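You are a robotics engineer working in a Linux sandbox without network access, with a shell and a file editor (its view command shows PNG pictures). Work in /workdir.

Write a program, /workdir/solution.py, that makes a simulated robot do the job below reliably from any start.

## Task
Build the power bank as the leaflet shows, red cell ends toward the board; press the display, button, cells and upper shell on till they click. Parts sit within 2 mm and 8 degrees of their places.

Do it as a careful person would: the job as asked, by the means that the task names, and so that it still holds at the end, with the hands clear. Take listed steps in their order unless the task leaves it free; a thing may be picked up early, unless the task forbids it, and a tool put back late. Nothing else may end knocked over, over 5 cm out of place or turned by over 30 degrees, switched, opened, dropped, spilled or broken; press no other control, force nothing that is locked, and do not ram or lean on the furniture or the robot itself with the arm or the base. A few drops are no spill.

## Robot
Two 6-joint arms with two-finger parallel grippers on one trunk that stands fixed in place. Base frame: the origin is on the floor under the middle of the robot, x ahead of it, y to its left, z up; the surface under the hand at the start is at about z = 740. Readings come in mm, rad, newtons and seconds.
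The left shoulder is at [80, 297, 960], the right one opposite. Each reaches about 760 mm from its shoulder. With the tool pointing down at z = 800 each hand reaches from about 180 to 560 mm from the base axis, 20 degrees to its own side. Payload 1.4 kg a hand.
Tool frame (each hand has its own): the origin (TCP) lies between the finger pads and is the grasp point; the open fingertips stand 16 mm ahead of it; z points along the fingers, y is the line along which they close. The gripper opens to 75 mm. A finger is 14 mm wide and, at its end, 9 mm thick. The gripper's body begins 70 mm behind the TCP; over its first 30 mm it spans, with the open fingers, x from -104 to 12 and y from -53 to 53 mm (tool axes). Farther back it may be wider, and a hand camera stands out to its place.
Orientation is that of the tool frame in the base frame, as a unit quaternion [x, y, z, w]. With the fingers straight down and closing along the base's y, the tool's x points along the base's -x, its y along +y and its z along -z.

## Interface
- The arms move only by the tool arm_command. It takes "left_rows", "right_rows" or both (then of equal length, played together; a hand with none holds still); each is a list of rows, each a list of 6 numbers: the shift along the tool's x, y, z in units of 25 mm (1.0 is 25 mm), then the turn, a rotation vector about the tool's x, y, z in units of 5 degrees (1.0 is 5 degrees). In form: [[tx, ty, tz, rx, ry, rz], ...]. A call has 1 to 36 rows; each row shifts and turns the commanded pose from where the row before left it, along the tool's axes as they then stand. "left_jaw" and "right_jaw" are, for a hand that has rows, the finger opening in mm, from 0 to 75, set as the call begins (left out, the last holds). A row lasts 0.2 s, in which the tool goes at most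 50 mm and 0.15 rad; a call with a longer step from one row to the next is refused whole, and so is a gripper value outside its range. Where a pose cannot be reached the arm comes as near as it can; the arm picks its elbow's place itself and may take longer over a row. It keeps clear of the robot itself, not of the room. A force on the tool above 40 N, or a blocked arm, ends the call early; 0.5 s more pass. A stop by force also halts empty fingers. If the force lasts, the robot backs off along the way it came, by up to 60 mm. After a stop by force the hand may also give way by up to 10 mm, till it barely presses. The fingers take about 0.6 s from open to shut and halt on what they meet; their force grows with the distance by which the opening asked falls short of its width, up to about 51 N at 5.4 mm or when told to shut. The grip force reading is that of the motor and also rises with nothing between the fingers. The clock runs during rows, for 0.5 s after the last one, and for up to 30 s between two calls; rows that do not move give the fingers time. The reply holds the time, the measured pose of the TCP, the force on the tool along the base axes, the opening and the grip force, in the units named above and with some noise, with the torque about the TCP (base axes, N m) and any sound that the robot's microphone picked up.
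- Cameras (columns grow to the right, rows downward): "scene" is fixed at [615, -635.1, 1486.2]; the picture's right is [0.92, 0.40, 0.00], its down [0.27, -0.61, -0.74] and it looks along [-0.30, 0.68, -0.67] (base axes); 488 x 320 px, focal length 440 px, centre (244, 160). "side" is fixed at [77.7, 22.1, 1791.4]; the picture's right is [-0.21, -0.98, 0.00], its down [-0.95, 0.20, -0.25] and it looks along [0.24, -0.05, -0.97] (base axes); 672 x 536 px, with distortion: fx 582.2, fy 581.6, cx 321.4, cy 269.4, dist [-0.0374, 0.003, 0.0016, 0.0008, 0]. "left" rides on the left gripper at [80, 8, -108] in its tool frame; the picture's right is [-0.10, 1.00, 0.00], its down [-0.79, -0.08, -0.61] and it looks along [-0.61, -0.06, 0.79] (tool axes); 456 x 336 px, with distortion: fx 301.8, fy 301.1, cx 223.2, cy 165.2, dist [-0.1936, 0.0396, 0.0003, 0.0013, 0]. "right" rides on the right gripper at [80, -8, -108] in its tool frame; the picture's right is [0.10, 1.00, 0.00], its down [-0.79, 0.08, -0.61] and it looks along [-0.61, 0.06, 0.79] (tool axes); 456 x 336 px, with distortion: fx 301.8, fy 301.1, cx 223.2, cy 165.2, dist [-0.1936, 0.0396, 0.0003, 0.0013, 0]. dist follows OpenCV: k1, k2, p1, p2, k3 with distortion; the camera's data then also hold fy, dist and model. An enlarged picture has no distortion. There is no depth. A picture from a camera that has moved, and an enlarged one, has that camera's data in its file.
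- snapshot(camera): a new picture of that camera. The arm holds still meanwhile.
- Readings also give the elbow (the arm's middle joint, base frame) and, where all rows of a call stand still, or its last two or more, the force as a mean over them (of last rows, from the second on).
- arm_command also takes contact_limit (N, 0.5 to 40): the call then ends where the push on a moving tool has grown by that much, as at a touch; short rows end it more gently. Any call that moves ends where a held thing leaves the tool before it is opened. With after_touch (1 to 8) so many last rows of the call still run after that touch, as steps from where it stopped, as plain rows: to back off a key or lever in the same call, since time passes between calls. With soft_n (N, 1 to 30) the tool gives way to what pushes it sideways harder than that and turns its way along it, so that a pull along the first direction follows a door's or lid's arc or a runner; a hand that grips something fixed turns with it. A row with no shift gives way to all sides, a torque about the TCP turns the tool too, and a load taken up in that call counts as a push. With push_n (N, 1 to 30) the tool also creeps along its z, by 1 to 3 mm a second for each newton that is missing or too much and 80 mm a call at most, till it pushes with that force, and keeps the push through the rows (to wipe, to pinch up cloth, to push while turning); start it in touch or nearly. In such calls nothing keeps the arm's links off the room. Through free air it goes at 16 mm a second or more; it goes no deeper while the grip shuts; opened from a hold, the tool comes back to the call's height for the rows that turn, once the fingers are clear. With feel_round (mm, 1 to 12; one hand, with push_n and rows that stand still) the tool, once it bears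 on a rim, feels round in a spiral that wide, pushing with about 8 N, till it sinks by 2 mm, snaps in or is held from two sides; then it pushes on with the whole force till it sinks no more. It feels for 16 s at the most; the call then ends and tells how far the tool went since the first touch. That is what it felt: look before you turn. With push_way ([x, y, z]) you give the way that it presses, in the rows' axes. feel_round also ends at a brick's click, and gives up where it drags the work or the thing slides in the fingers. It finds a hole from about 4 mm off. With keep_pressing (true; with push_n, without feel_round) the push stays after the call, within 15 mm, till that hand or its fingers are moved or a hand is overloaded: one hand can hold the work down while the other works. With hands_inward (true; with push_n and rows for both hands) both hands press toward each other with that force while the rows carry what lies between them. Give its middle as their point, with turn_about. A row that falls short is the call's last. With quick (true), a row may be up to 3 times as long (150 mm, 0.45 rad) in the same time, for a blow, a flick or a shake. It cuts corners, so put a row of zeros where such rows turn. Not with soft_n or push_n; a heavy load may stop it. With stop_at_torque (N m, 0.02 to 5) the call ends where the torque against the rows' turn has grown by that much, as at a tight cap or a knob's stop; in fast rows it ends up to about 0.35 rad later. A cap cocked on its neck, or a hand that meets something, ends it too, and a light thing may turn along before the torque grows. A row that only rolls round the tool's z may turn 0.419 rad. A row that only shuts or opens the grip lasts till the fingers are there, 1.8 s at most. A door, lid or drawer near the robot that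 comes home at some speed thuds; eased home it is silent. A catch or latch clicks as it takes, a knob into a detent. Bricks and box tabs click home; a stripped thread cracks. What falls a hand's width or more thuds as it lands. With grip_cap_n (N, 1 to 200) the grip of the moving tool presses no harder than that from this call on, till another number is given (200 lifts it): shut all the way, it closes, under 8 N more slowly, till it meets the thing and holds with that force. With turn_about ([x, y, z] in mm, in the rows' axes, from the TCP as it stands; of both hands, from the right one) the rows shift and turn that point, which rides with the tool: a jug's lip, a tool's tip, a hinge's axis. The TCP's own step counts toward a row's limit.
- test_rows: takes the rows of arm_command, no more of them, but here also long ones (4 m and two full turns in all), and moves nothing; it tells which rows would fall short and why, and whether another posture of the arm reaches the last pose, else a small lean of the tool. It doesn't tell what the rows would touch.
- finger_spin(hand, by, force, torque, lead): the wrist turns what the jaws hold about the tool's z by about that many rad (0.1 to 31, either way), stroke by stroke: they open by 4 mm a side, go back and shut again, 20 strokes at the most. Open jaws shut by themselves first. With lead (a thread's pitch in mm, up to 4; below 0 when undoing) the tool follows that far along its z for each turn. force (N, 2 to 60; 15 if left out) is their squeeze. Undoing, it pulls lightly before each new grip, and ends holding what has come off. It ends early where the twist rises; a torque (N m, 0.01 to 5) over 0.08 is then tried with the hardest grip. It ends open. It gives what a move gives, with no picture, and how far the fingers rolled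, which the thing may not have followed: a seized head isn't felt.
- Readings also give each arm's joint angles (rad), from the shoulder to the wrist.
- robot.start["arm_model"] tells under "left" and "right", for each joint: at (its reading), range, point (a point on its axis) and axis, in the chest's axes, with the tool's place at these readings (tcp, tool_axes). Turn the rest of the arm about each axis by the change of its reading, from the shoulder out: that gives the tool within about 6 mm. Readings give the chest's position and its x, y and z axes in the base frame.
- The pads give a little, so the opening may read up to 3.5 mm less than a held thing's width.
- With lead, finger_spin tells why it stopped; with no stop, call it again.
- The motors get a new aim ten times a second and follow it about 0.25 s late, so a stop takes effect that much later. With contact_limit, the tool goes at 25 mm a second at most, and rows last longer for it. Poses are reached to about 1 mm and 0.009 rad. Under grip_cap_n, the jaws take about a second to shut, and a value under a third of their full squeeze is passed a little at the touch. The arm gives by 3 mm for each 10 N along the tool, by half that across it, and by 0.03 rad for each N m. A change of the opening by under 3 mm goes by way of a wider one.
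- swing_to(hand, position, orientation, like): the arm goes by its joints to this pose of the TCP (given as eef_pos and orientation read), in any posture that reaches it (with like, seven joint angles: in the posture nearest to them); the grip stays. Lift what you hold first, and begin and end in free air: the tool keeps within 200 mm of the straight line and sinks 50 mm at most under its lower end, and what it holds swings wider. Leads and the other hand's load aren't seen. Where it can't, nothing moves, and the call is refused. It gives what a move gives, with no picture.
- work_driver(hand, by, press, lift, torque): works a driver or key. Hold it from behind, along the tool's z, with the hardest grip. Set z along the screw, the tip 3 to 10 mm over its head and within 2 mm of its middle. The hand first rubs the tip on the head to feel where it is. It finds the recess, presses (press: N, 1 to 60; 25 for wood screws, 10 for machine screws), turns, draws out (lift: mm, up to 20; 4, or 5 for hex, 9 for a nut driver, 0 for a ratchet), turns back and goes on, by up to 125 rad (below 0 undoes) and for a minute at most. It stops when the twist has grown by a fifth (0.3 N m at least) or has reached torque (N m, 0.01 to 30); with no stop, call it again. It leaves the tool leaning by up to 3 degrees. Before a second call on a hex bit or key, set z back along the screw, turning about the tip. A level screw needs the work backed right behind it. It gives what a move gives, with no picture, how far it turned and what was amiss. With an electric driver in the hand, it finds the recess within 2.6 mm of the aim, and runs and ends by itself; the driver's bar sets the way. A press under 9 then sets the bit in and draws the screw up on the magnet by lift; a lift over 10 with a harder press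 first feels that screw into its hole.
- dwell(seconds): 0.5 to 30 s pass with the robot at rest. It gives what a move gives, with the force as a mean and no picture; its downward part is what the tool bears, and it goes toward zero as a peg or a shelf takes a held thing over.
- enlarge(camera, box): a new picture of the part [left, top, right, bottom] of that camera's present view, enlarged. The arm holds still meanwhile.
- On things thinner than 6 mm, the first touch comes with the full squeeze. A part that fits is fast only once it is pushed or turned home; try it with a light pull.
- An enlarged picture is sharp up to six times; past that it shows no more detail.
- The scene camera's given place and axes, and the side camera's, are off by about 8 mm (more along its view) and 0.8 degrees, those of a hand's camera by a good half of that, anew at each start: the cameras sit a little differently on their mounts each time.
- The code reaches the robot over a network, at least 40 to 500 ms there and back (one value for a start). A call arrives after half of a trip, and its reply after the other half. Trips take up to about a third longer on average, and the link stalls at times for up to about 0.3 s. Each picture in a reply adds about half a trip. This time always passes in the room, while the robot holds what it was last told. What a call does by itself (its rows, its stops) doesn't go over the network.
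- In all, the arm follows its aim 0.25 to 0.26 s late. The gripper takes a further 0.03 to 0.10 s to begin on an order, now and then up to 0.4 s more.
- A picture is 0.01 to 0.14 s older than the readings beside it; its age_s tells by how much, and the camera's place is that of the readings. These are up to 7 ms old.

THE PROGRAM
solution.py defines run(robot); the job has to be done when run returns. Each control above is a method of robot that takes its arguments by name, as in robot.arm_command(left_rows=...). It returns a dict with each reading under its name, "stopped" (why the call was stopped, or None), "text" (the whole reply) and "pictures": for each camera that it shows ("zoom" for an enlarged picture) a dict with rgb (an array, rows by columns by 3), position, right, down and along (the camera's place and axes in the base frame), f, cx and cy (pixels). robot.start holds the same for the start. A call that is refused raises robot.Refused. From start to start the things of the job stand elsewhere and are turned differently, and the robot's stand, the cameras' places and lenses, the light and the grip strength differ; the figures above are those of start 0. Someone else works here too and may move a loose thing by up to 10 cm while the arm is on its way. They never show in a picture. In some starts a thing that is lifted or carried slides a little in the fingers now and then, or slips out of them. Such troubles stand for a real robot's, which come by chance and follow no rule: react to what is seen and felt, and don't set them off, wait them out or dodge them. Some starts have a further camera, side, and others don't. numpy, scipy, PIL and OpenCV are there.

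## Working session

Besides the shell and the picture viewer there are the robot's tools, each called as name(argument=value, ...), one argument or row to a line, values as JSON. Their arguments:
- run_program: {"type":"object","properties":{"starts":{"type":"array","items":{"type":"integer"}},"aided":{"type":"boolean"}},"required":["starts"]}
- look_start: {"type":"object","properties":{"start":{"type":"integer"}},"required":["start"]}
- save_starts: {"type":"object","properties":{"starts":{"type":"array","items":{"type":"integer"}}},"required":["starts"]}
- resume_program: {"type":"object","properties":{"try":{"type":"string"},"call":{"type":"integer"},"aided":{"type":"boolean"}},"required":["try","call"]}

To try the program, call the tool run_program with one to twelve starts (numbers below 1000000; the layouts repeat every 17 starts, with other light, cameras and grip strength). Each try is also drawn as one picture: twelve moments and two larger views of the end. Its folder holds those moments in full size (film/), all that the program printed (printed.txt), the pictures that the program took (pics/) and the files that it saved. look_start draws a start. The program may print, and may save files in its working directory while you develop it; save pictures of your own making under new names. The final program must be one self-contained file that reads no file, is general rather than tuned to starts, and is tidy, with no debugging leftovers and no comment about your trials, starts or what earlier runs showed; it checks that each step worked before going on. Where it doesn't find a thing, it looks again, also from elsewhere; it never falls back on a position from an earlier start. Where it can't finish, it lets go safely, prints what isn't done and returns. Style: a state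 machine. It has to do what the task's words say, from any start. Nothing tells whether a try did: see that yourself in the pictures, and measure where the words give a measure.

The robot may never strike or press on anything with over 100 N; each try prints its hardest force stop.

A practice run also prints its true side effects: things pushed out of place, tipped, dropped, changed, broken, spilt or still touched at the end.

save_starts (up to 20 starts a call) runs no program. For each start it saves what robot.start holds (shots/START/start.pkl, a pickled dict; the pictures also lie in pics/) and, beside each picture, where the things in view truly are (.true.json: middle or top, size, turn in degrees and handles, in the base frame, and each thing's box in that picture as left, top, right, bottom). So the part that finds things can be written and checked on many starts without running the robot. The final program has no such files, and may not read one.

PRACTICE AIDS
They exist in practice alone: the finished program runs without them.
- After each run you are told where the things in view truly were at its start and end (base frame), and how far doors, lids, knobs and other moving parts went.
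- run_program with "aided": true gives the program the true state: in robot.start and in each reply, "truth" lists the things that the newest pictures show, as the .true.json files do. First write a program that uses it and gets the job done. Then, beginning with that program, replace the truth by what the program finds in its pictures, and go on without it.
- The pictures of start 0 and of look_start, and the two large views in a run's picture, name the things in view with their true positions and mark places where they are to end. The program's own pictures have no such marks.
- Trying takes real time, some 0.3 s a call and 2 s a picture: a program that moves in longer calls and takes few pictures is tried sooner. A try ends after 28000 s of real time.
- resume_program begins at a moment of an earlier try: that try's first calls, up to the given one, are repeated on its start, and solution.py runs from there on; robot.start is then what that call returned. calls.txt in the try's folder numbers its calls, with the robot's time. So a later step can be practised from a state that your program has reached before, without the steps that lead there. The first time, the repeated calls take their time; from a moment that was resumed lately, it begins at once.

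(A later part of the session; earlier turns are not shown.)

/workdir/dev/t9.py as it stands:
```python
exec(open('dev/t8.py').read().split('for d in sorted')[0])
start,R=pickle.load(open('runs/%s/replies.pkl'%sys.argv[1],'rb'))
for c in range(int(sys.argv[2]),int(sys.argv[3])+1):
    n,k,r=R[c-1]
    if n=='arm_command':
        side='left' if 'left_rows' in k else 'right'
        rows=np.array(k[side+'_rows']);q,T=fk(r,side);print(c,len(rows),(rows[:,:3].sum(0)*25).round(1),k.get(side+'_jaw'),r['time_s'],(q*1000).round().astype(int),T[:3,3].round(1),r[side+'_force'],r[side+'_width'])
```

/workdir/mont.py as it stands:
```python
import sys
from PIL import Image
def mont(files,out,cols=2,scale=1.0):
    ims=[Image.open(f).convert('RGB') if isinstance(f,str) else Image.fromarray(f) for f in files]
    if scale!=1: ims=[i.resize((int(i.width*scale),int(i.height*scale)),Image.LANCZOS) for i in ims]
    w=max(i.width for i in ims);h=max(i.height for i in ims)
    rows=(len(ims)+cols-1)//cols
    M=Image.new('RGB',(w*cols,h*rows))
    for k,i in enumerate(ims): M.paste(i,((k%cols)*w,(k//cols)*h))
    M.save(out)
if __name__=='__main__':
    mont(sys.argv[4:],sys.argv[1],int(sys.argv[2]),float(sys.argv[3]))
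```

```bash
cd /workdir; cat src/65_search.py src/60_world.py
```

```text
# ---------------------------------------------------------------------------
# Finding things
# ---------------------------------------------------------------------------

WIDEST_PART = 60.0


class Window:
    """A square grid of samples about a point of a picture, to compare a shape's colours with."""

    def __init__(self, picture, kind, shape, point, others, margin, grain):
        self.picture, self.shape = picture, shape
        self.step = max(grain * picture.scale(point), 1.0)
        self.half, self.margin = (math.ceil(mm * picture.scale(point) / self.step) for mm in (1.2 * shape.reach, margin))
        offsets = self.step * np.arange(-self.half - self.margin, self.half + self.margin + 1)
        self.pixels = picture.project(point) + np.stack(np.meshgrid(offsets, offsets), -1)
        behind = picture.render(others, self.pixels.reshape(-1, 2))[1].reshape(self.pixels.shape[:2])
        self.visible = picture.holds(self.pixels) & (behind != UNKNOWN)
        other = np.maximum(picture.suits(behind, self.pixels), picture.suits(BACKGROUND, self.pixels)) + 0.01
        self.gains, self.weights = {}, np.ones(len(COLOURS))
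        for colour in set(shape.colour) - {UNKNOWN}:
            own = picture.suits(colour, self.pixels)
            self.gains[colour] = np.float32(self.visible * (own - other) / (own + other))
        # The floor, a wall or a sheet may have the part's colour, but they are too wide to be the part.
        main, radius = self.gains[shape.colour[0]], 0.65 * WIDEST_PART * picture.scale(point) / self.step
        core = cv2.distanceTransform(np.uint8(main > 0), cv2.DIST_L2, 3) > radius
        main[cv2.distanceTransform(np.uint8(~core), cv2.DIST_L2, 3) < radius] = -0.5
        if kind.signs is not None:
            self.weights[kind.signs] = 6
        if HOLE in self.gains:
            self.gains[HOLE] = -main
        # Metal mirrors what is about it, so those colours tell nothing against it.
        self.mirrored = other > picture.suits(METAL, self.pixels) + 0.02
        if METAL in self.gains:
            self.gains[METAL][self.mirrored] = 0

    def colours(self, T, pixels):
        return self.picture.render([(self.shape, T)], pixels.reshape(-1, 2))[1].reshape(pixels.shape[:2])

    def best_shift(self, T):
        """The shape's score where it fits best, and its pose moved there across the bench."""
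        drawn = self.colours(T, self.pixels[self.margin:-self.margin, self.margin:-self.margin])
        scores = sum(self.weights[colour] * cv2.matchTemplate(gain, np.float32(drawn == colour), cv2.TM_CCORR)
                     for colour, gain in self.gains.items())
        moved = (np.unravel_index(scores.argmax(), scores.shape)[::-1] - np.full(2, self.margin)) * self.step
        middle = apply(T, self.shape.middle)
        there = self.picture.onto_plane(self.picture.project(middle) + moved, middle[2])[0]
        return float(scores.max()), pose(there - middle) @ T

    def likeness(self, T):
        """How well the colours in and about the shape suit it, up to 1, and the share of it that is in view."""
        drawn = self.colours(T, self.pixels)
        inside = drawn != BACKGROUND
        rim = cv2.dilate(np.uint8(inside), np.ones((2 * self.margin + 1,) * 2)) > cv2.dilate(np.uint8(inside), np.ones((3, 3)))
        own = sum(self.weights[colour] * gain[drawn == colour].sum() for colour, gain in self.gains.items())
        spill = (self.gains[self.shape.colour[0]][rim] > 0).sum()
        counted = self.weights[drawn[inside & self.visible & (drawn != UNKNOWN) & ~(self.mirrored & (drawn == METAL))]].sum()
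        return (own - spill) / (counted + spill + 1), (inside & self.visible).sum() / (inside.sum() + 1)


def mark_evidence(picture, T, others, middle, radius, hole):
    """From -1 to 1: whether a round hole, or a plain place, shows where it should; 0 where that is out of sight."""
    angles = np.arange(24) * 15 * DEG
    rings = np.array([0.2, 0.45, 0.7, 1.25, 1.5])[:, None, None] * np.c_[np.cos(angles), np.sin(angles), 0 * angles]
    points = apply(T, middle + radius * rings).reshape(-1, 3)
    pixels = picture.project(points)
    facing = unit(picture.eye[:3, 3] - apply(T, middle)) @ T[:3, 2] * (1 if middle[2] > 0 else -1)
    hidden = picture.render(others, pixels)[0] < apply(inv(picture.eye), points)[:, 2] - 3
    if facing * radius * picture.scale(points[0]) < 2 or facing < 0.25 or hidden.any() or not picture.holds(pixels).all():
        return 0.0
    tone = cv2.remap(picture.tone[..., 0], np.float32(pixels[None]), None, cv2.INTER_LINEAR).reshape(5, -1)
    off = np.abs(tone - np.median(tone[3:]))
    inside, rim = off[:3].mean(), off[3:].mean()
    return float(np.clip((inside - 1.5 * rim - 0.04 if hole else 0.1 - inside - rim) / 0.05, -1, 1))


def likeness(picture, kind, shape, T, others):
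    alike, in_view = Window(picture, kind, shape, apply(T, shape.middle), others, 4, shape.reach / 70).likeness(T)
    return alike + 0.1 * sum(mark_evidence(picture, T, others, *mark) for mark in kind.marks), in_view


@dataclass
class Match:
    fit: Fit
    likeness: float
    in_view: float

    def sure(self):
        return (self.likeness > min(0.45, 0.8 - self.fit.support / 2) and self.fit.support > 0.6
                and self.fit.count >= 15 and self.in_view > 0.7)

    def rank(self):
        return self.likeness + self.fit.support / 2 + 0.03 * self.fit.T[2, 2]


def recognise(picture, kind, shape, point, others, tumbled=False):
    """Tries a shape in all the ways in which it can rest near a point, or has tumbled there; gives the best match."""
    window = Window(picture, kind, shape, point + 8 * Z, others, shape.reach, shape.reach / 22)
    guesses = []
    for face in kind.faces:
        yaws = np.arange(1 if kind.spin is not None and face[kind.spin] and not tumbled else 24) * 15 * DEG
        tilts = [about(shape.middle, axis, angle * DEG) for number, axis in enumerate(np.eye(3)) for angle in (-28, 28)
                 if tumbled and not axis @ face and number != kind.spin]
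        for tilt in [SAME, *tilts]:
            tries = [window.best_shift(kind.resting(face, point, yaw) @ tilt) for yaw in yaws]
            guesses += [(score, T) for k, (score, T) in enumerate(tries)
                        if score >= max(tries[k - 1][0], tries[(k + 1) % len(tries)][0])]
    guesses.sort(key=lambda guess: -guess[0])
    matches = []
    for score, T in guesses[:10 if tumbled else 6]:
        if score < 0.7 * guesses[0][0]:
            break
        near = Window(picture, kind, shape, apply(T, shape.middle), others, shape.reach / 6, shape.reach / 35)
        for axis in (Z, X, Y, Z, X, Y) if tumbled else (Z,):
            turned = (about(apply(T, shape.middle), axis, angle * DEG) @ T for angle in (0, -3, 3, -6, 6, -9, 9))
            T = max(map(near.best_shift, turned), key=lambda guess: guess[0])[1]
        tilt = 0.05 if shape.reach > 50 else 0.12
        fit = fit_shape(picture, shape, T, T, np.diag(np.square([5, 5, 5, tilt, tilt, tilt])), others)
        matches.append(Match(fit, *likeness(picture, kind, shape, fit.T, others)))
    return max(matches, default=Match(Fit(SAME), -1, 0), key=Match.rank)


def patches(picture, kind, scene, shell=None):
    """Points under the patches of a kind's colour that lie amid bench or mat, or on a shell; the largest first."""
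    own, ground, covered = picture.suits(kind.colour), picture.suits(BACKGROUND), picture.covered(scene, 5)
    mask, upon = (own > 0.1) & (own > ground), np.zeros_like(covered)
    if shell is not None:
        upon = picture.covered([shell], 5) & ~picture.covered([entry for entry in scene if entry[0] is not shell[0]], 3)
        thick = np.ones((math.ceil(2.5 * picture.scale(shell[1][:3, 3])),) * 2)
        upon &= cv2.morphologyEx(np.uint8(mask & (own > picture.suits(WHITE))), cv2.MORPH_OPEN, thick) > 0
    mask = cv2.morphologyEx(np.uint8(mask & ~covered | upon), cv2.MORPH_CLOSE, np.ones((3, 3)))
    _, labels, sizes, centres = cv2.connectedComponentsWithStats(mask)
    reach, found = kind.shape.reach, []
    ring = (reach + 8) * np.array([(math.cos(a), math.sin(a), 0) for a in np.arange(24) * 15 * DEG])
    for (_, _, width, height, area), centre, raised in zip(sizes[1:], centres[1:], np.bincount(labels.ravel(), upon.ravel())[1:]):
        point = picture.onto_plane(centre, BENCH_TOP + 8 + 7 * raised / area)[0]
        scale = picture.scale(point)
        if area < max(5, (0.15 * reach * scale) ** 2) or max(width, height) > (3 * reach * kind.number + 10) * scale:
            continue
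        around = picture.project(point + ring)
        u, v = np.int32(around[picture.holds(around)].T)
        if (ground[v, u] > 0.03).sum() > 0.35 * (~covered[v, u]).sum() or raised:
            found.append((-area, len(found), point - 8 * Z))
    return [point for _, _, point in sorted(found)]


def ground_under(picture, shape, T, others):
    """What a thing rests on, judged by the colours about its foot."""
    rim = outline_of(apply(T, shape.corners), 8)
    away = rim - rim.mean(0)
    rim += 4 * away / np.linalg.norm(away, axis=1, keepdims=True)
    pixels = picture.project(np.c_[rim, np.full(len(rim), BENCH_TOP)])
    owner = picture.render([(shape, T), *others], pixels)[2]
    free = picture.holds(pixels) & ((owner < 0) | (owner > len(FINGER_SHAPES) + 1))
    bench, mat = (picture.suits(colour, pixels[free]) for colour in (BENCH, MAT))
    bench, mat = (((a > b) & (a > 0.005)).sum() / (free.sum() + 0.1) for a, b in ((bench, mat), (mat, bench)))
    if bench + mat < 0.6:
        return Ground(5, 6, 0.25)
    return Ground() if mat < 0.03 and bench > 0.8 else Ground(MAT_THICKNESS * mat / (bench + mat), 1.3, 0.05)


class Finder:
    def __init__(self, world):
        self.world = world
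        self.misses = []    # kinds and places at which a thing was looked for closely, in vain
        self.leads = []     # kinds and places that are worth a closer look, each with its promise

    def adopt(self, arm, thing, picture, match):
        ground = ground_under(picture, self.world.whole_shape(thing), match.fit.T, self.world.scene(arm, thing))
        thing.put(match.fit.T)
        thing.confirmed = False
        self.world.take_in(arm, thing, picture, match.fit)
        thing.rest(ground)

    def match(self, arm, thing, picture, point):
        """The best match near a point. A thing that has been lost may have fallen, and lie in any way."""
        shape, others = self.world.whole_shape(thing), self.world.scene(arm, thing)
        match = recognise(picture, thing.kind, shape, point, others)
        if self.was_lost(thing.kind) and match.likeness > 0.1 and match.rank() < 1.25:
            tumbled = recognise(picture, thing.kind, shape, point, others, True)
            match = tumbled if tumbled.rank() > match.rank() + 0.08 else match
        return match

    def was_lost(self, kind):
        return any(lost is kind for lost, _ in self.misses)

    def examine(self, arm, thing, point):
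        """Looks closely at a point, and takes a thing to lie there if it surely shows."""
        shape = self.world.whole_shape(thing)
        for _ in range(2):
            picture = arm.picture([point + 8 * Z], 1.2 * shape.reach + 12)
            match = self.match(arm, thing, picture, point)
            middle = apply(match.fit.T, shape.middle)
            if match.likeness < 0.3 or picture.holds(picture.project(apply(match.fit.T, shape.points))).all():
                break
            point = np.r_[middle[:2], point[2]]
        misses = sum(kind is thing.kind and np.linalg.norm(middle - place) < 12 for kind, place in self.misses)
        if match.sure() and misses < 4:
            self.adopt(arm, thing, picture, match)
        elif match.likeness > 0.35 and match.fit.support > 0.4 and not misses:
            self.leads.append((match.rank(), thing.kind, middle))

    def best_leads(self, kinds):
        """Takes the few most promising places for these kinds off the list."""
        places = []
        for _, kind, place in sorted(self.leads, key=lambda lead: -lead[0]):
            if kind in kinds and all(np.linalg.norm(place - other) > 50 for other in places):
                places.append(place)
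        self.leads = [lead for lead in self.leads if lead[1] not in kinds]
        return places[:3]

    def in_view(self, arm, thing, picture):
        corners = apply(thing.pose(), thing.kind.shape.corners)
        hidden = picture.render(hand_shapes(arm), picture.project(corners))[2] >= 0
        return (np.abs(arm.pixels(corners) - 0.5) < 0.48).all() and not hidden.any()

    def spot(self, arm, picture):
        """Goes through a wide picture: measures the loose things known to be in it, and seeks the missing ones."""
        for kind in KINDS:
            for thing in self.world.loose(kind):
                picture.eye = arm.eye()
                if thing.known and thing.carrier is None and self.in_view(arm, thing, picture):
                    thing.known = self.world.see(arm, thing)
        for kind in KINDS:
            tried, shell = [], self.world.shell
            upon = (LOWER.shape, shell.pose()) if shell.known and self.was_lost(kind) else None
            while missing := [thing for thing in self.world.loose(kind) if not thing.known]:
                picture.eye = arm.eye()
                points = [point for point in patches(picture, kind, self.world.scene(arm), upon)
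                          if all(np.linalg.norm(point - old) > 0.6 * kind.shape.reach for old in tried)]
                if not points or len(tried) >= 5 + kind.number:
                    break
                tried.append(points[0])
                self.examine(arm, missing[0], points[0])

    def confirm(self, arm, thing):
        """Looks at a thing from near by; tells whether it lies as was thought, and else learns how it does."""
        shape, point = self.world.whole_shape(thing), np.r_[thing.middle()[:2], max(thing.points()[:, 2].min(), BENCH_TOP)]
        picture = arm.picture(thing.points(), 14)
        seen = self.world.measure(arm, thing, picture, 10)
        match = self.match(arm, thing, picture, point)
        before = likeness(picture, thing.kind, shape, thing.pose(), self.world.scene(arm, thing))[0]
        if match.sure() and (not seen or match.likeness > before + 0.06 and match.in_view > 0.95):
            self.adopt(arm, thing, picture, match)
            return False
        if not seen:
            self.lose(arm, thing)
        agrees = np.abs(apply(match.fit.T, shape.corners) - apply(thing.pose(), shape.corners)).max() < 15
        thing.confirmed |= bool(seen and agrees and match.sure() and match.in_view > 0.9)
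        return seen

    def lose(self, arm, thing):
        """Notes that a thing is not where it was, and looks round for it."""
        self.misses.append((thing.kind, thing.middle()))
        self.leads.append((1.0, thing.kind, np.r_[thing.middle()[:2], BENCH_TOP]))
        thing.hand_to(None)
        thing.known = False
        self.spot(arm, arm.picture())


# ---------------------------------------------------------------------------
# The things on the bench
# ---------------------------------------------------------------------------

BENCH_TOP, MAT_THICKNESS = 740.0, 3.0
FINGER_SHAPES = [Shape([(UNKNOWN, points) for _, points in finger_solids(0) if points[:, 1].mean() * sign > 0])
                 for sign in (1, -1)]
GRIPPER_BODY = Shape([box(UNKNOWN, (-104, 15), both(60), (-100, -58))])


def hand_shapes(arm):
    hand = arm.pose()
    return [(GRIPPER_BODY, hand)] + [(shape, hand @ shift(y=sign * arm.width / 2))
                                     for shape, sign in zip(FINGER_SHAPES, (1, -1))]


@dataclass
class Ground:
    """What a thing rests on: how far that rises over the bench, and the doubt in its height and its slope."""
    rise: float = 0.0
    mm: float = 0.3
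    slope: float = 0.004


class Thing:
    """A part. Its node is its pose on the bench, or in the frame of the arm or the shell that carries it."""

    def __init__(self, kind, belief):
        self.kind, self.belief = kind, belief
        self.node = belief.add(SAME, np.zeros(6))
        self.carrier = None
        self.known = self.confirmed = False

    def pose(self):
        return self.node.value if self.carrier is None else self.carrier.pose() @ self.node.value

    def middle(self):
        return apply(self.pose(), self.kind.shape.middle)

    def points(self):
        return apply(self.pose(), self.kind.shape.points)

    def hand_to(self, carrier):
        self.belief.assign(self.node, self.pose if carrier is None else lambda: inv(carrier.pose()) @ self.pose())
        self.carrier = carrier

    def grip(self, arm, grasp):
        """Takes in that the fingers have shut on it, and so drawn it square between them."""
        if grasp.rough:
            return self.swing_into(arm)
        self.hand_to(arm)
        across = np.abs(grasp.G[:3, 1])
        self.belief.loosen(self.node, np.r_[0.4 + 3 * across, 0.15 - 0.13 * across])

        def off_centre():
            D = self.node.value @ grasp.G
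            return np.array([apply(D, FINGERTIP)[1], D[1, 0], D[1, 2]])

        self.belief.observe(off_centre, np.diag(np.array([0.15, 0.008, 0.015]) ** -2))

    def swing_into(self, arm):
        """Takes in that the fingers have turned it on the bench till it was as narrow as their opening."""
        tips, closing = apply(arm.pose(), FINGERTIP), arm.pose()[:3, 1]

        def across(angle):
            return (apply(about(tips, Z, angle), self.points()) - tips) @ closing

        angle = min(np.arange(-90, 91) * DEG, key=lambda angle: abs(np.ptp(across(angle)) - arm.width) + 4 * abs(angle))
        moved = pose(-closing * (across(angle).min() + across(angle).max()) / 2) @ about(tips, Z, angle)
        self.belief.assign(self.node, lambda: moved @ self.node.value)
        self.hand_to(arm)
        self.loosen(4, 0.15, 1)

    def slack(self, mm, angle, off_plane=0.1):
        """The covariance of its sliding and turning so far between the pads or on the bench, and a share of it off them."""
        normal = self.node.value[1 if isinstance(self.carrier, Arm) else 2, :3]
        along = np.outer(normal, normal)
        plane, visible = np.eye(3) - along, np.diag([float(axis != self.kind.spin) for axis in range(3)])
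        motion = block_diag(mm * (plane + off_plane * along), angle * visible @ (along + off_plane * plane))
        motion[:3] += np.cross(self.kind.shape.middle, motion[3:].T).T
        return motion @ motion.T

    def loosen(self, *amounts):
        self.belief.loosen(self.node, self.slack(*amounts))

    def put(self, T, carrier=None, sigma=(20, 20, 20, 0.25, 0.25, 0.25)):
        """Forgets where it was and takes it to be about here."""
        self.carrier, self.known, self.node.value = carrier, True, T
        self.belief.loosen(self.node, sigma, keep=0)

    def rest(self, ground):
        """Takes in that it rests on some ground, but not in what is plainly seen to be otherwise."""
        face, points = self.kind.face_down(self.pose()), self.kind.shape.points
        foot = self.kind.shape.middle + face * ((points - self.kind.shape.middle) @ face).max()
        level = np.array([axis for axis in np.eye(3) if abs(axis @ face) < 0.5])
        sigma = np.array([ground.slope, ground.slope, ground.mm])
        if self.kind.spin is not None and not face[self.kind.spin]:
            sigma[:2][level[:, self.kind.spin] == 0] = 0.004

        def error():
            return np.r_[level @ self.pose()[2, :3], apply(self.pose(), foot)[2] - BENCH_TOP - ground.rise]

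        odd = error() ** 2 > 9 * (self.belief.spread(error).diagonal() + sigma ** 2)
        self.belief.observe(error, np.diag(1 / (sigma ** 2 + odd * error() ** 2)))


class World:
    def __init__(self, robot):
        self.belief = Belief()
        self.arms = [Arm(robot, self.belief, side) for side in ("left", "right")]
        self.things = [Thing(kind, self.belief) for kind in KINDS for _ in range(kind.number)]
        self.shell = self.things[0]
        self.seated = {}    # the things that sit in their seats, by the number of their step

    def riders(self, carrier):
        return [thing for thing in self.things if thing.known and thing.carrier is carrier]

    def loose(self, kind):
        return [thing for thing in self.things if thing.kind is kind and thing not in self.seated.values()]

    def lying_on(self, base):
        """The loose things that lie on a thing, or in it."""
        outline = outline_of(base.points())
        return [thing for thing in self.riders(None) if thing.middle()[2] > base.middle()[2] + 1
                and cv2.pointPolygonTest(outline, thing.middle()[:2].tolist(), True) > -4]

    def whole_shape(self, thing):
        """A thing's shape, with all that sits in it."""
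        added = [(colour, apply(rider.node.value, points)) for rider in self.seated.values() if rider.carrier is thing
                 for colour, points in rider.kind.solids]
        return Shape(thing.kind.solids + added) if added else thing.kind.shape

    def scene(self, arm, without=None):
        """What may hide a thing from an arm's camera, or show behind it."""
        gone = [without, *(self.seated.values() if without is self.shell or not self.shell.known else ())]
        return hand_shapes(arm) + [(thing.kind.shape, thing.pose()) for thing in self.things
                                   if thing.known and thing not in gone]

    def take_in(self, arm, thing, picture, fit):
        back = inv(fit.T) @ picture.eye
        self.belief.observe(lambda: twist(back @ inv(arm.eye()) @ thing.pose()), fit.information, fit.pull)
        picture.eye = arm.eye()

    def find_fingers(self, arm, picture):
        """Learns from the fingers how the camera sits on the hand."""
        shape, picture.eye = Shape(finger_solids(arm.width)), arm.mount.value
        spread = self.belief.spread(lambda: inv(arm.mount.value))
        reach = picture.f / 130 * (1 + 2.5 * math.sqrt(spread[1, 1]))
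        fit = fit_shape(picture, shape, slide_shape(picture, shape, SAME, (), reach), SAME, spread)
        if fit.support > 0.5:
            back = inv(fit.T) @ picture.eye
            self.belief.observe(lambda: twist(back @ inv(arm.mount.value)), fit.information, fit.pull)
        picture.eye = arm.eye()
        return fit.support > 0.5

    def doubt(self, arm, thing):
        """The covariance of a thing's pose as an arm's camera sees it."""
        return self.belief.spread(lambda: inv(arm.eye()) @ thing.pose())

    def measure(self, arm, thing, picture, slack, veils=()):
        """Seeks a thing in a picture where it should be, then up to `slack` mm from there; tells whether it is found."""
        picture.eye = arm.eye()
        shape, T, others = self.whole_shape(thing), thing.pose(), [*self.scene(arm, thing), *veils]
        spread = self.doubt(arm, thing)

        def seek(mm):
            loose = spread + thing.slack(mm, min(mm / shape.reach, 0.2))
            reach = 2.5 * picture.scale(thing.middle()) * math.sqrt(loose.diagonal()[:3].max())
            return fit_shape(picture, shape, slide_shape(picture, shape, T, others, reach), T, loose, others)

        fit = seek(0.7)
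        if fit.support < 0.85:
            fit = max((fit.support + 0.08, 0, fit), *((wide.support, 1, wide) for wide in [seek(slack / 2)]))[2]
        if fit.support < 0.5 or fit.count < (7 if fit.support > 0.8 else 15):
            return False
        stray = twist(inv(T) @ fit.T)
        if stray @ np.linalg.solve(np.eye(6) + fit.information @ spread, fit.information @ stray) > 20:
            moved = np.linalg.norm(apply(fit.T, shape.middle) - apply(T, shape.middle))
            thing.loosen(0.3 + moved, 0.005 + np.linalg.norm(stray[3:]))
        self.take_in(arm, thing, picture, fit)
        return True

    def see(self, arm, thing, slack=6.0, points=None):
        """Measures a thing in a new picture of it, or of these points."""
        margin = 3 + slack + 2 * math.sqrt(self.doubt(arm, thing).diagonal()[:3].max())
        return self.measure(arm, thing, arm.picture(thing.points() if points is None else points, margin), slack)

    def seat_error(self, arm, thing, seat):
        """How far from its seat a part shows, in mm across the line of sight; endless where it does not show there."""
        shape = thing.kind.shape
        veil = Shape([box(UNKNOWN, *zip(shape.low - 2, shape.high + 2))])
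        thing.put(seat, self.shell, np.zeros(6))
        picture = arm.picture(thing.points(), 26)
        if thing.kind is not UPPER and not self.measure(arm, self.shell, picture, 14, [(veil, thing.pose())]):
            return math.inf
        T, others, scale = thing.pose(), self.scene(arm, thing), picture.scale(thing.middle())
        fits = [fit_shape(picture, shape, start, T, thing.slack(mm, 0.03 * mm, 1), others)
                for start, mm in ((T, 1.2), (slide_shape(picture, shape, T, others, 7 * scale), 4))]
        fit = fits[fits[1].support > fits[0].support + 0.1]
        thing.loosen(3, 0.1, 1)
        if fit.support < 0.45:
            return math.inf
        self.take_in(arm, thing, picture, fit)
        moved = picture.project(apply(fit.T, shape.points)) - picture.project(apply(T, shape.points))
        return float(np.linalg.norm(moved, axis=1).max() / scale)
```

```bash
cd /workdir; cat runs/032_start183/printed.txt | head -40; sed -n 186,215p runs/032_start183/calls.txt | cut -c1-200; cat dev/ov.py; ls runs/032_start183 | sed -n '95,150p' | tr '\n' ' '
```

```text
Interrupted: the right arm finds no way
Interrupted: the right arm was stopped: out of reach
Not done, as the board was not found. Still to be fitted: board, display, button, cell, cell, cell, cell, upper shell.
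186 282.1 s arm_command
187 282.4 s enlarge
188 287.5 s test_rows
189 287.8 s test_rows
190 288.1 s test_rows
191 288.4 s test_rows
192 288.7 s test_rows
193 289.1 s test_rows
194 290.9 s arm_command
195 291.9 s swing_to
196 296.7 s test_rows
197 300.9 s arm_command
198 302.0 s swing_to
199 302.3 s enlarge
200 309.3 s arm_command
201 309.6 s enlarge
202 317.1 s arm_command
203 317.4 s enlarge
204 322.1 s test_rows
205 323.9 s arm_command
206 324.9 s swing_to
207 325.2 s enlarge
208 326.0 s enlarge
209 326.6 s enlarge
210 331.7 s test_rows
211 334.1 s arm_command
212 335.1 s swing_to
213 335.5 s enlarge
214 339.6 s enlarge
215 340.2 s test_rows
import sys,glob;sys.path.insert(0,'/workdir')
from mont import mont
import os
for f in glob.glob('/workdir/tmp/*'):os.remove(f)
d=glob.glob('/workdir/runs/%s'%sys.argv[1])[0]
from replay import picfiles
fs=[f for c in sys.argv[2:] for f in (sorted(glob.glob('%s/m%03d_*'%(d,int(c)))) or [picfiles(d)[int(c)]])]
mont(fs,'/workdir/tmp/a.png',min(4,len(fs)),1)
m167_91_con.jpg m169_92_con.jpg m174_93_con.jpg m178_94_low.jpg m180_95_con.jpg m180_96_low.jpg m183_97_con.jpg m187_98_low.jpg m187_99_con.jpg m199_100_boa.jpg m201_101_boa.jpg m203_102_boa.jpg m207_103_boa.jpg m209_104_boa.jpg m213_105_boa.jpg m213_106_boa.jpg m213_107_boa.jpg m219_108_but.jpg m220_109_boa.jpg m221_110_boa.jpg m221_111_boa.jpg m222_112_boa.jpg m224_113_boa.jpg m224_114_boa.jpg m225_115_boa.jpg m225_116_boa.jpg m230_117_cel.jpg m231_118_boa.jpg m235_119_boa.jpg m235_120_boa.jpg m235_121_boa.jpg m237_122_boa.jpg m237_123_boa.jpg m238_124_boa.jpg m238_125_boa.jpg m243_126_boa.jpg m243_127_boa.jpg m244_128_boa.jpg m244_129_boa.jpg m245_130_boa.jpg m245_131_boa.jpg m246_132_boa.jpg m246_133_boa.jpg m247_134_boa.jpg m247_135_boa.jpg m248_136_boa.jpg m248_137_boa.jpg m249_138_boa.jpg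 m249_139_boa.jpg m250_140_boa.jpg m250_141_boa.jpg m251_142_boa.jpg m251_143_boa.jpg m256_144_cel.jpg m257_145_cel.jpg m258_146_dis.jpg 
```

```bash
cd /workdir; rm -f tmp/*; cd dev; python3 ov.py 032_start183 21 199 201 203 207 209 213 231 2>&1 | tail -3; python3 t9.py 032_start183 196 214
```

```text
Traceback (most recent call last):
  File "/workdir/dev/t9.py", line 1, in <module>
    exec(open('dev/t8.py').read().split('for d in sorted')[0])
         ~~~~^^^^^^^^^^^^^
FileNotFoundError: [Errno 2] No such file or directory: 'dev/t8.py'
```

View /workdir/tmp/a.png

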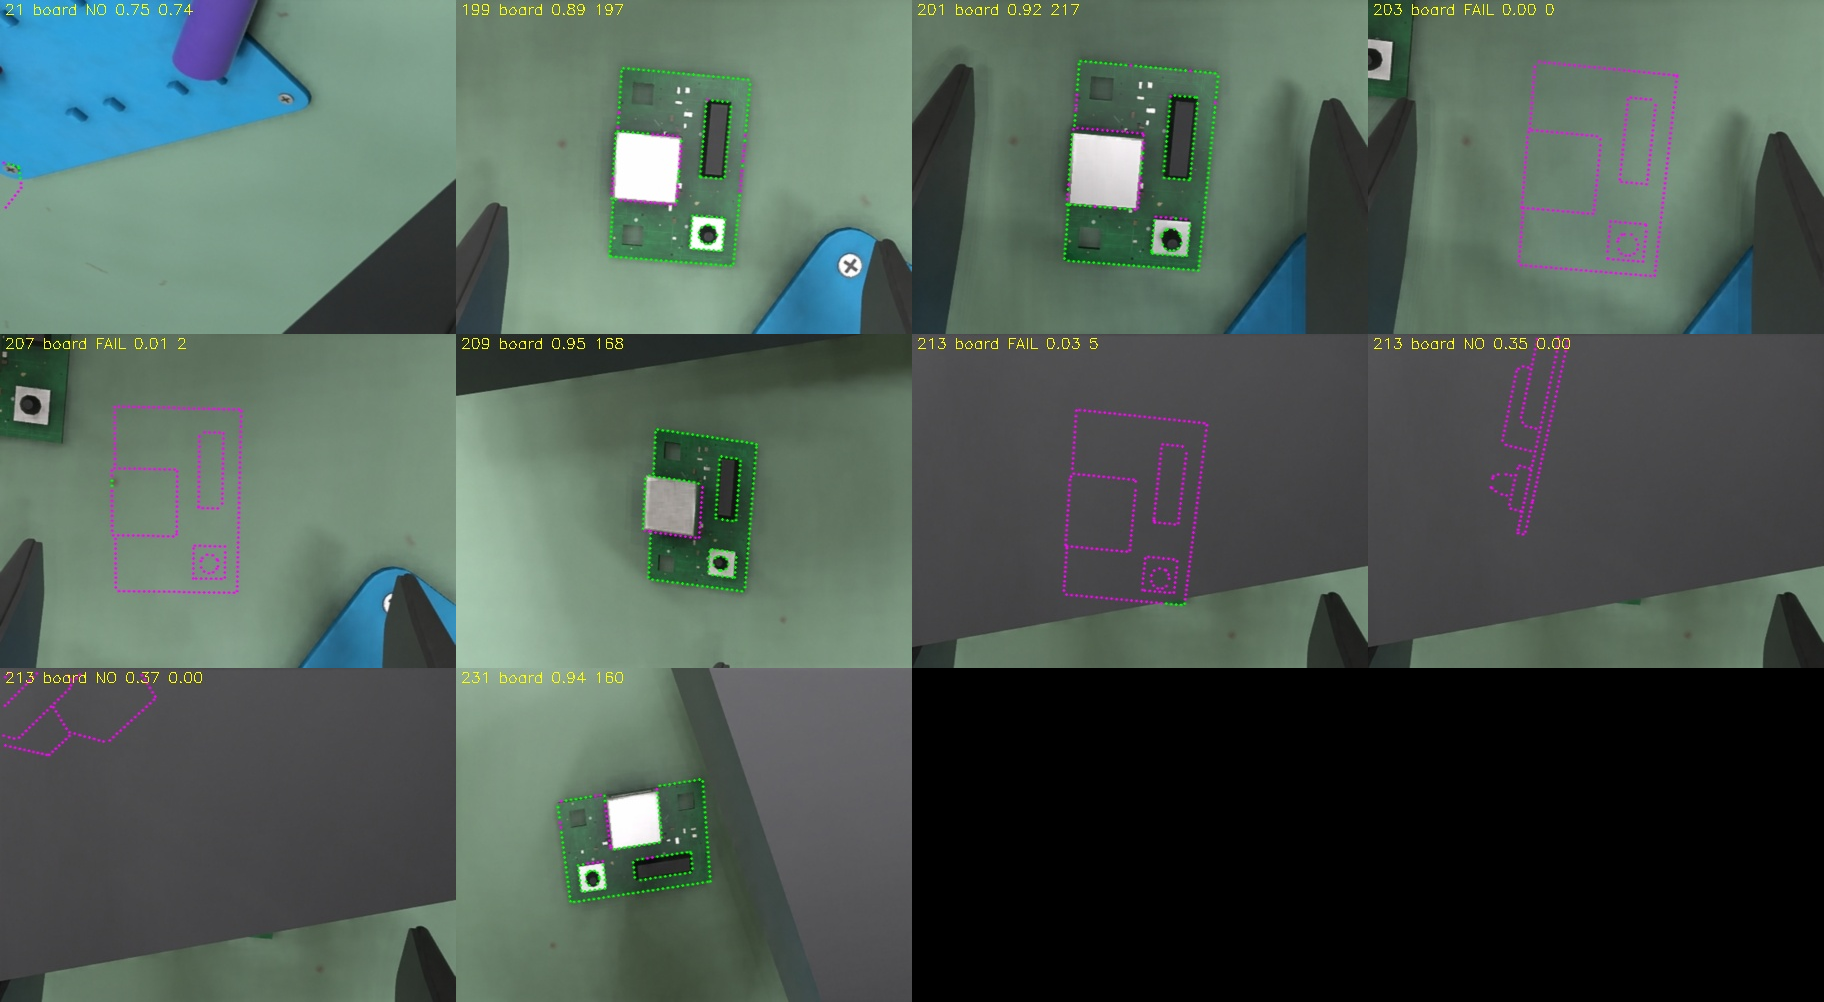

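```bash
cd /workdir; python3 dev/t9.py 032_start183 196 214
```

```text
197 17 [ -41.1 -243.6   65.4] 59.4 300.9 [-304  511 2133  888  -18    9] [ 239.  -352.6  798.2] [-0.2, 1.8, 0.7] 59.8
200 28 [ 2.5 -1.4 32.4] None 309.3 [-309  590 2224  761  -11    2] [ 214.5 -347.4  767.2] [0.3, 0.8, -1.6] 59.8
202 28 [-3.6 -1.1 -1.2] None 317.1 [-309  579 2222  747   -4   -2] [ 219.6 -350.4  766.8] [-2.7, 1.1, 1.2] 59.8
205 5 [ -0.5   1.3 -32.4] 59.4 323.9 [-304  515 2142  873   -5    0] [ 237.2 -354.8  795.2] [-4.4, 1.5, 0.8] 59.8
211 8 [ 34.  -55.2   4.2] 59.4 334.1 [-539  243 2421  684   35 -204] [ 188.  -393.8  800.3] [3.1, 0.0, -1.9] 59.8
```

```bash
cd /workdir; for s in 195 194 188 198 197; do python3 dev/s.py "032_start$s" | cut -c1-200; done
```

```text
== 032_start195 The power bank is built.
100 lowe R47~ 8: ?low 
109 lowe L47~ 8: ?low 
120 lowe L1~ 8: a2 g(-2,-0,1) aside 
146 torc R11~ 6: a3 g(-2,-3,1) aside 
177 torc R0 2: a4 g(-0,-1,1) a4 D0(0.9,-0.8) c1 I=0.48 
214 cont L7 2: ?con 
223 cont L0 2: 
227 cont L7 2: a1 g(2,2,3) a5 D1(-1.4,1.0) c1 I=0.68 
260 boar L3 5: a3 g(-0,0,0) a4 D5(0.8,0.7) a2 D0(-1.2,-2.6) c1 I=0.70 
310 disp L67~ 12: a2 g(-3,0,2) aside 
339 disp L0 2: a2 g(0,2,0) a4 D-0(-1.4,-0.8) ! P-2 I=0.44 
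373 butt Lr~ 18: a2 g(0,-1,-1) aside 
403 butt L46~ 10: 
407 butt L46~ 10: a2 g(2,-1,-4) 
423 butt L46~ 13: a2 g(3,-2,-2) 
439 butt L40~ 14: a2 g(-1,3,1) aside 
469 butt L46~ 10: a2 g(-0,1,-1) aside 
504 butt L0 2: a2 g(1,-1,2) a3 D-1(-0.8,-0.8) ! P-2 I=0.35 
536 cell L1 2: a3 g(-3,3,0) a5 D1(-0.7,0.2) c1 I=1.09 a2 ! F-0 I=0.74 
585 cell L1 5: a10 g(0,6,0) a5 D1(0.0,-0.3) c1 I=1.24 a2 ! F-1 I=0.70 
648 cell L3 5: a3 g(0,-1,1) a4 D0(-0.2,-1.9) c5 a2 D0(-3.2,-1.8) c0 I=1.64 a3 ! F-0 I=1.08 
704 cell L58~ 8: a3 g(-0,-1,-1) aside 
736 cell L1 2: a2 g(1,-1,-0) a5 D1(1.5,-0.4) c1 I=2.74 a3 ! F-1 I=1.06 
789 uppe L1 3: a3 g(-0,2,0) a5 D1(-1.4,-0.4) P1 c1 I=2.85 a2 F-2 I=3.65 a1 F-2 I=5.58 
905 uppe L1 2: a1 g(1,0,1) a9 D4(-1.5,-1.7) ! P-1 I=2.61
== 032_start194 The power bank is built.
129 torc L11 7: a3 g(1,-2,2) a6 D2(-10.9,-3.3) c2 I=inf 
177 torc L79~ 22: a2 g(-1,-1,2) aside 
206 torc R69~ 15: a3 g(0,6,-2) aside 
245 torc R4 7: a2 g(0,1,1) a6 D3(-2.0,-6.7) a3 D-0(-0.8,-2.0) c0 I=0.48 
297 cont L2 5: a3 g(2,1,1) a3 D-0(-2.3,0.9) ?con c-0 I=0.34 
336 boar R0~ 6: a2 g(1,-1,-1) aside 
366 boar L1 2: a2 g(2,1,2) a2 D-0(0.9,0.0) c-0 I=0.48 
400 disp R1~ 6: a2 g(-0,-1,0) aside 
430 disp L1 2: a2 g(-2,2,0) a7 D-0(0.4,-0.5) ! P-1 I=1.06 
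477 butt R8~ 6: a2 g(3,-0,0) aside 
509 butt L0 2: a1 g(-1,0,2) a2 D0(0.4,1.9) ! P-1 I=0.52 
541 cell L5 8: a3 g(-1,-1,0) a2 D0(-1.7,-0.1) c0 I=0.67 a2 ! F2 I=0.70 
585 cell R1~ 11: a2 g(-2,0,2) aside 
617 cell L3 7: a2 g(-0,-0,-1) a5 aside 
662 cell L3 7: a1 g(-0,-1,3) aside 
685 cell L3 7: a2 g(-1,1,-0) a4 D-1(-2.8,-1.6) c-1 I=0.58 a3 ! F1 I=0.55 
729 cell R8~ 7: a5 g(-1,0,-1) aside 
767 cell L1 3: a2 g(1,-2,0) a4 D-3(-0.8,-1.5) c-4 I=1.08 a2 ! F2 I=0.73 
814 cell Lr~ 12: a1 g(2,1,0) aside 
840 cell L1 3: a1 g(2,-1,2) a4 D-1(-0.6,-0.2) c-1 I=0.84 a3 ! F0 I=0.55 
886 uppe L4~ 9: a6 g(-0,-3,0) aside 
924 uppe L3 5: a1 g(-0,-0,0) a8 D1(-0.4,0.6) ! P-0 I=1.34
== 032_start188 The power bank is built.
107 torc L17~ 7: a3 g(-0,-0,2) aside 
143 torc R1 2: a2 g(0,4,1) a2 D1(-2.2,-0.6) c1 I=0.91 
178 cont L2~ 6: a1 g(-1,1,0) aside 
208 cont R1 2: a1 g(2,2,-1) a2 D-1(0.0,0.2) c-1 I=0.54 
238 boar Rr~ 15: a1 g(0,2,-1) ?boa aside 
265 boar R0 2: a1 g(0,2,1) a2 D-0(0.8,-1.1) c-0 I=0.53 
294 disp L54~ 10: a1 g(-2,-0,0) aside 
326 disp R1 2: a2 g(-0,-2,1) a3 D-0(-0.1,1.8) ! P-1 I=0.62 
362 butt L4~ 6: a3 g(-0,0,1) aside 
395 butt R1 2: a4 g(-2,-1,-0) a5 D0(0.2,0.7) ! P-1 I=0.26 
439 cell L2 5: a2 g(-2,4,2) a3 D-0(0.0,-0.0) c-0 I=0.51 a5 ! F-1 I=0.55 
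487 cell R3 5: a2 g(0,-0,1) a4 D-0(-0.1,0.0) c-0 I=1.14 a1 ! F-1 I=0.20 
533 cell L0~ 6: a4 g(-1,1,1) aside 
567 cell R1 2: a2 g(-2,-0,-0) a2 D-1(0.2,0.9) c-1 I=0.91 a4 ! F-1 I=0.64 
614 cell L0~ 6: a4 g(-3,4,1) aside 
648 cell R1 2: a1 g(-1,-1,2) aside 
679 cell R1 2: a1 g(2,-2,3) aside 
704 cell R1 2: a2 g(1,-0,-1) a4 D-0(-0.2,0.5) c-0 I=1.39 a5 ! F-0 I=0.66 
755 uppe L50~ 7: ?upp 
771 uppe L4~ 8: a11 g(-4,0,3) aside 
817 uppe R1 2: a1 g(-1,-1,2) a2 D1(-0.1,1.0) ! P-0 I=2.25
== 032_start198 right hand): the held thing left the tool; the commanded pose is now the measured one | The power bank is built.
112 torc L6 4: a2 g(-1,1,2) a1 D0(-1.3,0.9) c0 I=1.65 a6 F-1 I=0.81 
162 cont R69~ 15: a1 g(-2,3,2) aside 
193 cont L6 2: a2 g(-1,-1,-0) a3 D-0(-0.2,-0.2) c-0 I=0.56 
228 boar R30~ 14: a2 g(-1,-0,1) aside 
261 boar R1 2: a2 g(-0,0,2) a2 D-0(-0.2,-0.5) c0 I=0.93 
293 disp R7 3: a3 g(-0,1,2) a5 D0(-1.6,0.8) P3 c0 I=1.04 a2 ! F0 I=0.61 
350 butt R13~ 7: a2 g(-1,2,2) aside 
381 butt R0 2: a2 g(1,-1,0) a3 ! D0(-1.8,-1.4) P0 I=0.77 
412 cell R1~ 6: a2 g(-2,0,1) aside 
437 cell L0 2: a2 g(0,-1,1) a5 D-1(-0.7,0.3) c-5 I=1.44 a6 ! F-2 I=0.84 
488 cell R0~ 7: a2 g(1,-0,1) <stopped in row 12 (right hand): the held thing left the tool> 
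513 cell R2~ 8: a4 g(-0,1,2) aside 
549 cell L0 3: a2 g(-0,-1,0) a4 D1(-1.8,-0.4) c1 I=1.32 a4 ! F-1 I=1.34 
598 cell R13~ 7: a3 g(-1,-0,1) aside 
633 cell L1 2: a2 g(-0,-1,3) a5 D1(-0.3,1.9) c1 I=1.56 a3 ! F-1 I=0.46 
689 cell L59~ 9: a2 g(-1,1,-0) aside 
715 cell L0 3: a2 g(1,1,1) a2 D1(0.6,0.6) c1 I=1.10 a2 ! F-1 I=0.63 
761 uppe L3 5: a3 g(1,-1,2) a5 D1(-0.2,1.3) ! P-0 I=4.23
== 032_start197 (left hand): the held thing left the tool; the commanded pose is now the measured one | The power bank is built.
141 torc L0 2: a4 g(0,0,1) a2 D1(-1.2,0.2) c1 I=0.99 
175 cont L65~ 7: a2 g(0,0,1) aside 
200 cont L0 2: a1 g(-0,-4,-1) a2 D-3(-0.6,-0.2) c-3 I=0.39 
228 boar R2 5: a2 g(1,-0,1) a2 D4(2.7,1.4) a4 D1(1.4,1.4) c1 I=0.39 
274 disp R1 2: a2 g(-0,-1,1) a3 D0(-1.8,-0.9) ! P-0 I=0.76 
305 butt L2 6: a5 g(1,-1,2) a2 D0(0.2,-0.2) ! P-0 I=0.47 
346 cell L0 2: a1 g(-1,1,0) a2 <stopped in row 14 (left hand): the held thing left the tool;> 
376 cell L0 2: a3 g(0,1,0) a3 D-1(-0.1,0.4) c-1 I=3.19 a2 ! F-1 I=1.11 
418 cell L0 2: a1 g(-1,-0,-1) a5 D1(-0.1,-0.4) c1 I=1.35 a2 ! F-1 I=0.61 
462 cell R0 2: a2 g(-0,-1,0) a2 D-1(-1.0,-0.3) c-1 I=0.70 a4 ! F-0 I=0.56 
506 cell L0 2: a2 g(-3,4,-1) a3 D1(1.8,-1.8) c1 I=1.60 a1 ! F-0 I=1.33 
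552 uppe L0 4: a2 g(-1,-2,1) a3 D0(-1.8,1.4) ! P-1 I=1.31
```

```bash
cd /workdir; cat src/23_kinds.py; cat dev/s.py; ls runs/032_start183/film
```

```text
# ---------------------------------------------------------------------------
# The parts: how they can lie, how they are held and where they belong
# ---------------------------------------------------------------------------

FINGERTIP = np.array([0.0, 0.0, 16.0])
HEEL = np.array([-50.0, 0.0, -5.0])     # the corner of the fingers' broad part
FINGER_WIDTH, FINGER_THICKNESS = 14.0, 9.0
TIP_CORNERS = FINGERTIP + np.outer(both(FINGER_WIDTH / 2), X)
HALF_TURNS = (SAME, turn(Z, math.pi))


@dataclass(eq=False)
class Grasp:
    G: np.ndarray       # the tool in the part's frame
    width: float
    fits: bool          # whether the part can go into the shell in this grasp
    cost: float
    rough: bool = False     # whether the part may turn as the fingers shut on it


def tool_on(tips, closing, way):
    """The tool's pose with the fingertips at a point."""
    return pose(tips, np.c_[np.cross(closing, way), closing, way]) @ shift(*-FINGERTIP)


def holds(tips, closing, width, cost=0.0):
    """Grasps from above, in which a part can go into the shell. The leaning ones reach farther."""
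    return [Grasp(tool_on(tips, y, rot(-y * lean) @ -Z), width, True, cost + 10 * lean)
            for lean in (0, 14 * DEG, 26 * DEG) for y in (closing, -closing)]


def pinches(point, closing, width, past=3.0, cost=0.0):
    """Grasps from all round a closing axis, with the fingertips so many mm past a point of the part."""
    ways = [rot(closing * angle) @ (X if abs(closing[2]) > 0.5 else -Z) for angle in np.arange(24) * 15 * DEG]
    return [Grasp(tool_on(point + past * way, y, way), width, False, cost) for way in ways for y in (closing, -closing)]


def down_to(level, grasps):
    """Those of these grasps that come from above, with the fingertips' lower corners brought to a level."""
    return [replace(grasp, G=shift(z=level - apply(grasp.G, TIP_CORNERS)[:, 2].min()) @ grasp.G)
            for grasp in grasps if grasp.G[2, 2] < -0.6]


@dataclass(eq=False)
class Kind:
    name: str
    solids: list
    colour: int                 # the colour by which it is sought
    grasps: list
    faces: tuple = (-Z,)        # its directions that can point down while it rests, upright first
    turns: tuple = (SAME,)      # the turns that leave it alike
    spin: int = None            # the axis about which it is round
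    signs: int = None           # the colour of small signs on it that tell which way it lies
    marks: tuple = ()           # small places on its top or its foot: middle, radius and whether it is a hole
    number: int = 1
    entry: float = 0.0          # how far over its seat it begins to touch the shell
    release: float = 0.0        # how far over its seat it is let go, at the least
    play: float = 4.0           # how far each finger can draw back from it there
    click: float = 0.0          # how hard it may be pressed for its click, in N; 0 where it has none

    def __post_init__(self):
        self.shape = Shape(self.solids)

    def face_down(self, T):
        return min(self.faces, key=lambda face: T[2, :3] @ face)

    def resting(self, face, point, yaw):
        """Its pose on a face, with its middle over a point of the surface."""
        T = turn(Z, yaw) @ pose(rotation=rotation_onto(face, -Z) if face[2] < 0.9 else rot(math.pi * X))
        middle, foot = apply(T, self.shape.middle), apply(T, self.shape.points)[:, 2].min()
        return pose(np.asarray(point) - (middle[0], middle[1], foot)) @ T


LOWER = Kind("lower shell", LOWER_SOLIDS, WHITE,
             [grasp for x in (0, -50, 50) for grasp in pinches((x, 0, 6), Y, 48.7, cost=abs(x) / 25)], signs=RED)
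TORCH = Kind("torch", TORCH_SOLIDS, YELLOW,
             holds((0, 0, 11), X, 9) + holds((0, 0, 11.5), Y, 28, cost=0.3)
             + pinches((0, 0, 8.5), X, 9) + pinches((0, 0, 8.5), Y, 28) + pinches((0, 0, 8.5), Z, 17),
             faces=(-Z, Z, X, -X, Y, -Y), entry=13, release=1.5)
BAR = Kind("contact bar", BAR_SOLIDS, BLACK,
           holds((0, 0, 10), X, 5) + holds((0, 0, 11), Y, 41, cost=0.3)
           + pinches((0, 0, 8), X, 5) + pinches((0, 0, 10), Y, 41) + pinches((0, 0, 8), Z, 16),
           faces=(-Z, Z, X), turns=HALF_TURNS, entry=11, release=1.5)
BOARD = Kind("board", BOARD_SOLIDS, GREEN,
             down_to(3.2, holds((6, 0, 0), Y, 14)) + down_to(2.4, pinches((6.5, 0, 0), Y, 14))
             + down_to(2.4, pinches((1.9, -3, 0), X, 23.4, past=12, cost=3.0)) + pinches((0, 0, 0.7), Y, 40, cost=1.0),
             faces=(-Z, Z, X), marks=tuple(((x, y, 0), 2.6, x > 0) for x in both(8) for y in both(15)),
             entry=10, release=1, play=2.5)
DISPLAY = Kind("display", DISPLAY_SOLIDS, BLUE,
               holds((0, 0, 9.8), X, 11) + holds((0, 0, 8), Y, 22, cost=0.3)
               + pinches((0, 0, 7), X, 11) + pinches((0, 0, 7), Y, 22) + pinches((0, 0, 7), Z, 14),
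               faces=(-Z, Z, X, Y), turns=HALF_TURNS, entry=8, click=12)
BUTTON = Kind("button", BUTTON_SOLIDS, RED,
              holds((0, 0, 9), X, 8.9) + pinches((0, 0, 8.5), Y, 8.9),
              faces=(-Z, Z, X), turns=tuple(turn(Z, a) for a in np.arange(12) * 30 * DEG), spin=2,
              marks=(((0, 0, 15), 2.4, False), ((0, 0, 0), 2.4, True)), entry=6, click=12)
CELL = Kind("cell", CELL_SOLIDS, PURPLE,
            holds((0, 0, -2), Y, 18.4) + pinches((0, 0, 0), Y, 18.4, 4) + pinches((0, 0, 0), X, 65, cost=0.5),
            spin=0, number=4, entry=16, release=4, play=1.8, click=18)
UPPER = Kind("upper shell", UPPER_SOLIDS, GREY,
             holds((0, 0, 7), Y, 48.3) + [grasp for x in (0, -55, 55) for grasp in pinches((x, 0, 8), Y, 48.3, cost=abs(x) / 25)],
             marks=(((69.3, 13, 16), 5.8, True), ((-69.3, -13, 16), 5.8, False)), entry=17, click=28)
KINDS = (LOWER, UPPER, BOARD, TORCH, CELL, DISPLAY, BAR, BUTTON)

# The leaflet's steps: each part with its seat in the lower shell, whose x points to the board.
STEPS = ((TORCH, shift(-85.5, 0, 2.4)), (BAR, shift(-9.4, 0, 2.3)), (BOARD, shift(76.5, 0, 5)),
         (DISPLAY, shift(69.3, -7.1, 7)), (BUTTON, shift(69.3, 13, 9.5)),
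         *((CELL, shift(x, y, 11.7)) for x in (-45.1, 26.5) for y in (-11.1, 11.1)),
         (UPPER, shift(0, 0, 7.3)))


"""s.py pattern: one line per move"""
import sys,glob,re
for d in sorted(glob.glob('/workdir/runs/'+sys.argv[1])):
    print('==',d.split('/')[-1],open(d+'/printed.txt').read().strip()[-110:].replace('\n',' | '));out=[];al=0
    lo,hi=(int(sys.argv[2]),int(sys.argv[3])) if len(sys.argv)>3 else (0,1e9)
    for l in open(d+'/notes.txt'):
        w=l.split()
        if len(w)<2 or not w[0].isdigit() or not lo<=int(w[0])<=hi: continue
        nums=lambda:re.findall(r'-?\d+\.\d+|inf',l)
        if w[1]=='align': al+=1;continue
        if w[1] in('see','rec','THING','in','left','right','real','width'): continue
        if al: out.append('a%d'%al);al=0
        if w[1]=='MOVE': out.append('\n%s %s %s%s%s %.0f:'%(w[0],w[2][:4],w[-4][0].upper(),w[-3],'' if w[-2]=='True' else '~',float(w[-1])))
        elif w[1]=='at': n=nums();out.append('g(%.0f,%.0f,%.0f)'%tuple(map(float,n[:3])))
        elif w[1]=='down': n=nums();out.append('D%.0f(%.1f,%.1f)'%tuple(map(float,n[:3])))
        elif w[1]=='caught?': out.append('c%.0f'%float(nums()[-1])+'?'*(w[2]=='False'))
        elif w[1]=='pushed': n=nums();out.append('PUSH(%.0f,%.0f,%.0f)'%tuple(map(float,n[:3])))
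        elif w[1]=='BLIND': out.append('B')
        elif w[1]=='pressed': out.append('P%.0f'%float(nums()[2]))
        elif w[1]=='fingertips': out.append('F%.0f'%float(nums()[2]))
        elif w[1]=='INSPECT': out.append('I=%s'%nums()[0])
        elif w[1]=='set': out.append('aside')
        elif w[1]=='UNSEEN': out.append('?'+w[2][:3])
        elif w[1]=='REPLY': out.append('!' if 'snap' in l else '<%s>'%l[10:70].strip())
        else: out.append('<%s>'%l[:80].strip())
    print(' '.join(out).lstrip('\n'))
00_0s.png
01_50s.png
02_88s.png
03_145s.png
04_242s.png
05_346s.png
06_536s.png
07_705s.png
08_880s.png
09_1088s.png
10_1274s.png
11_1507s.png
```

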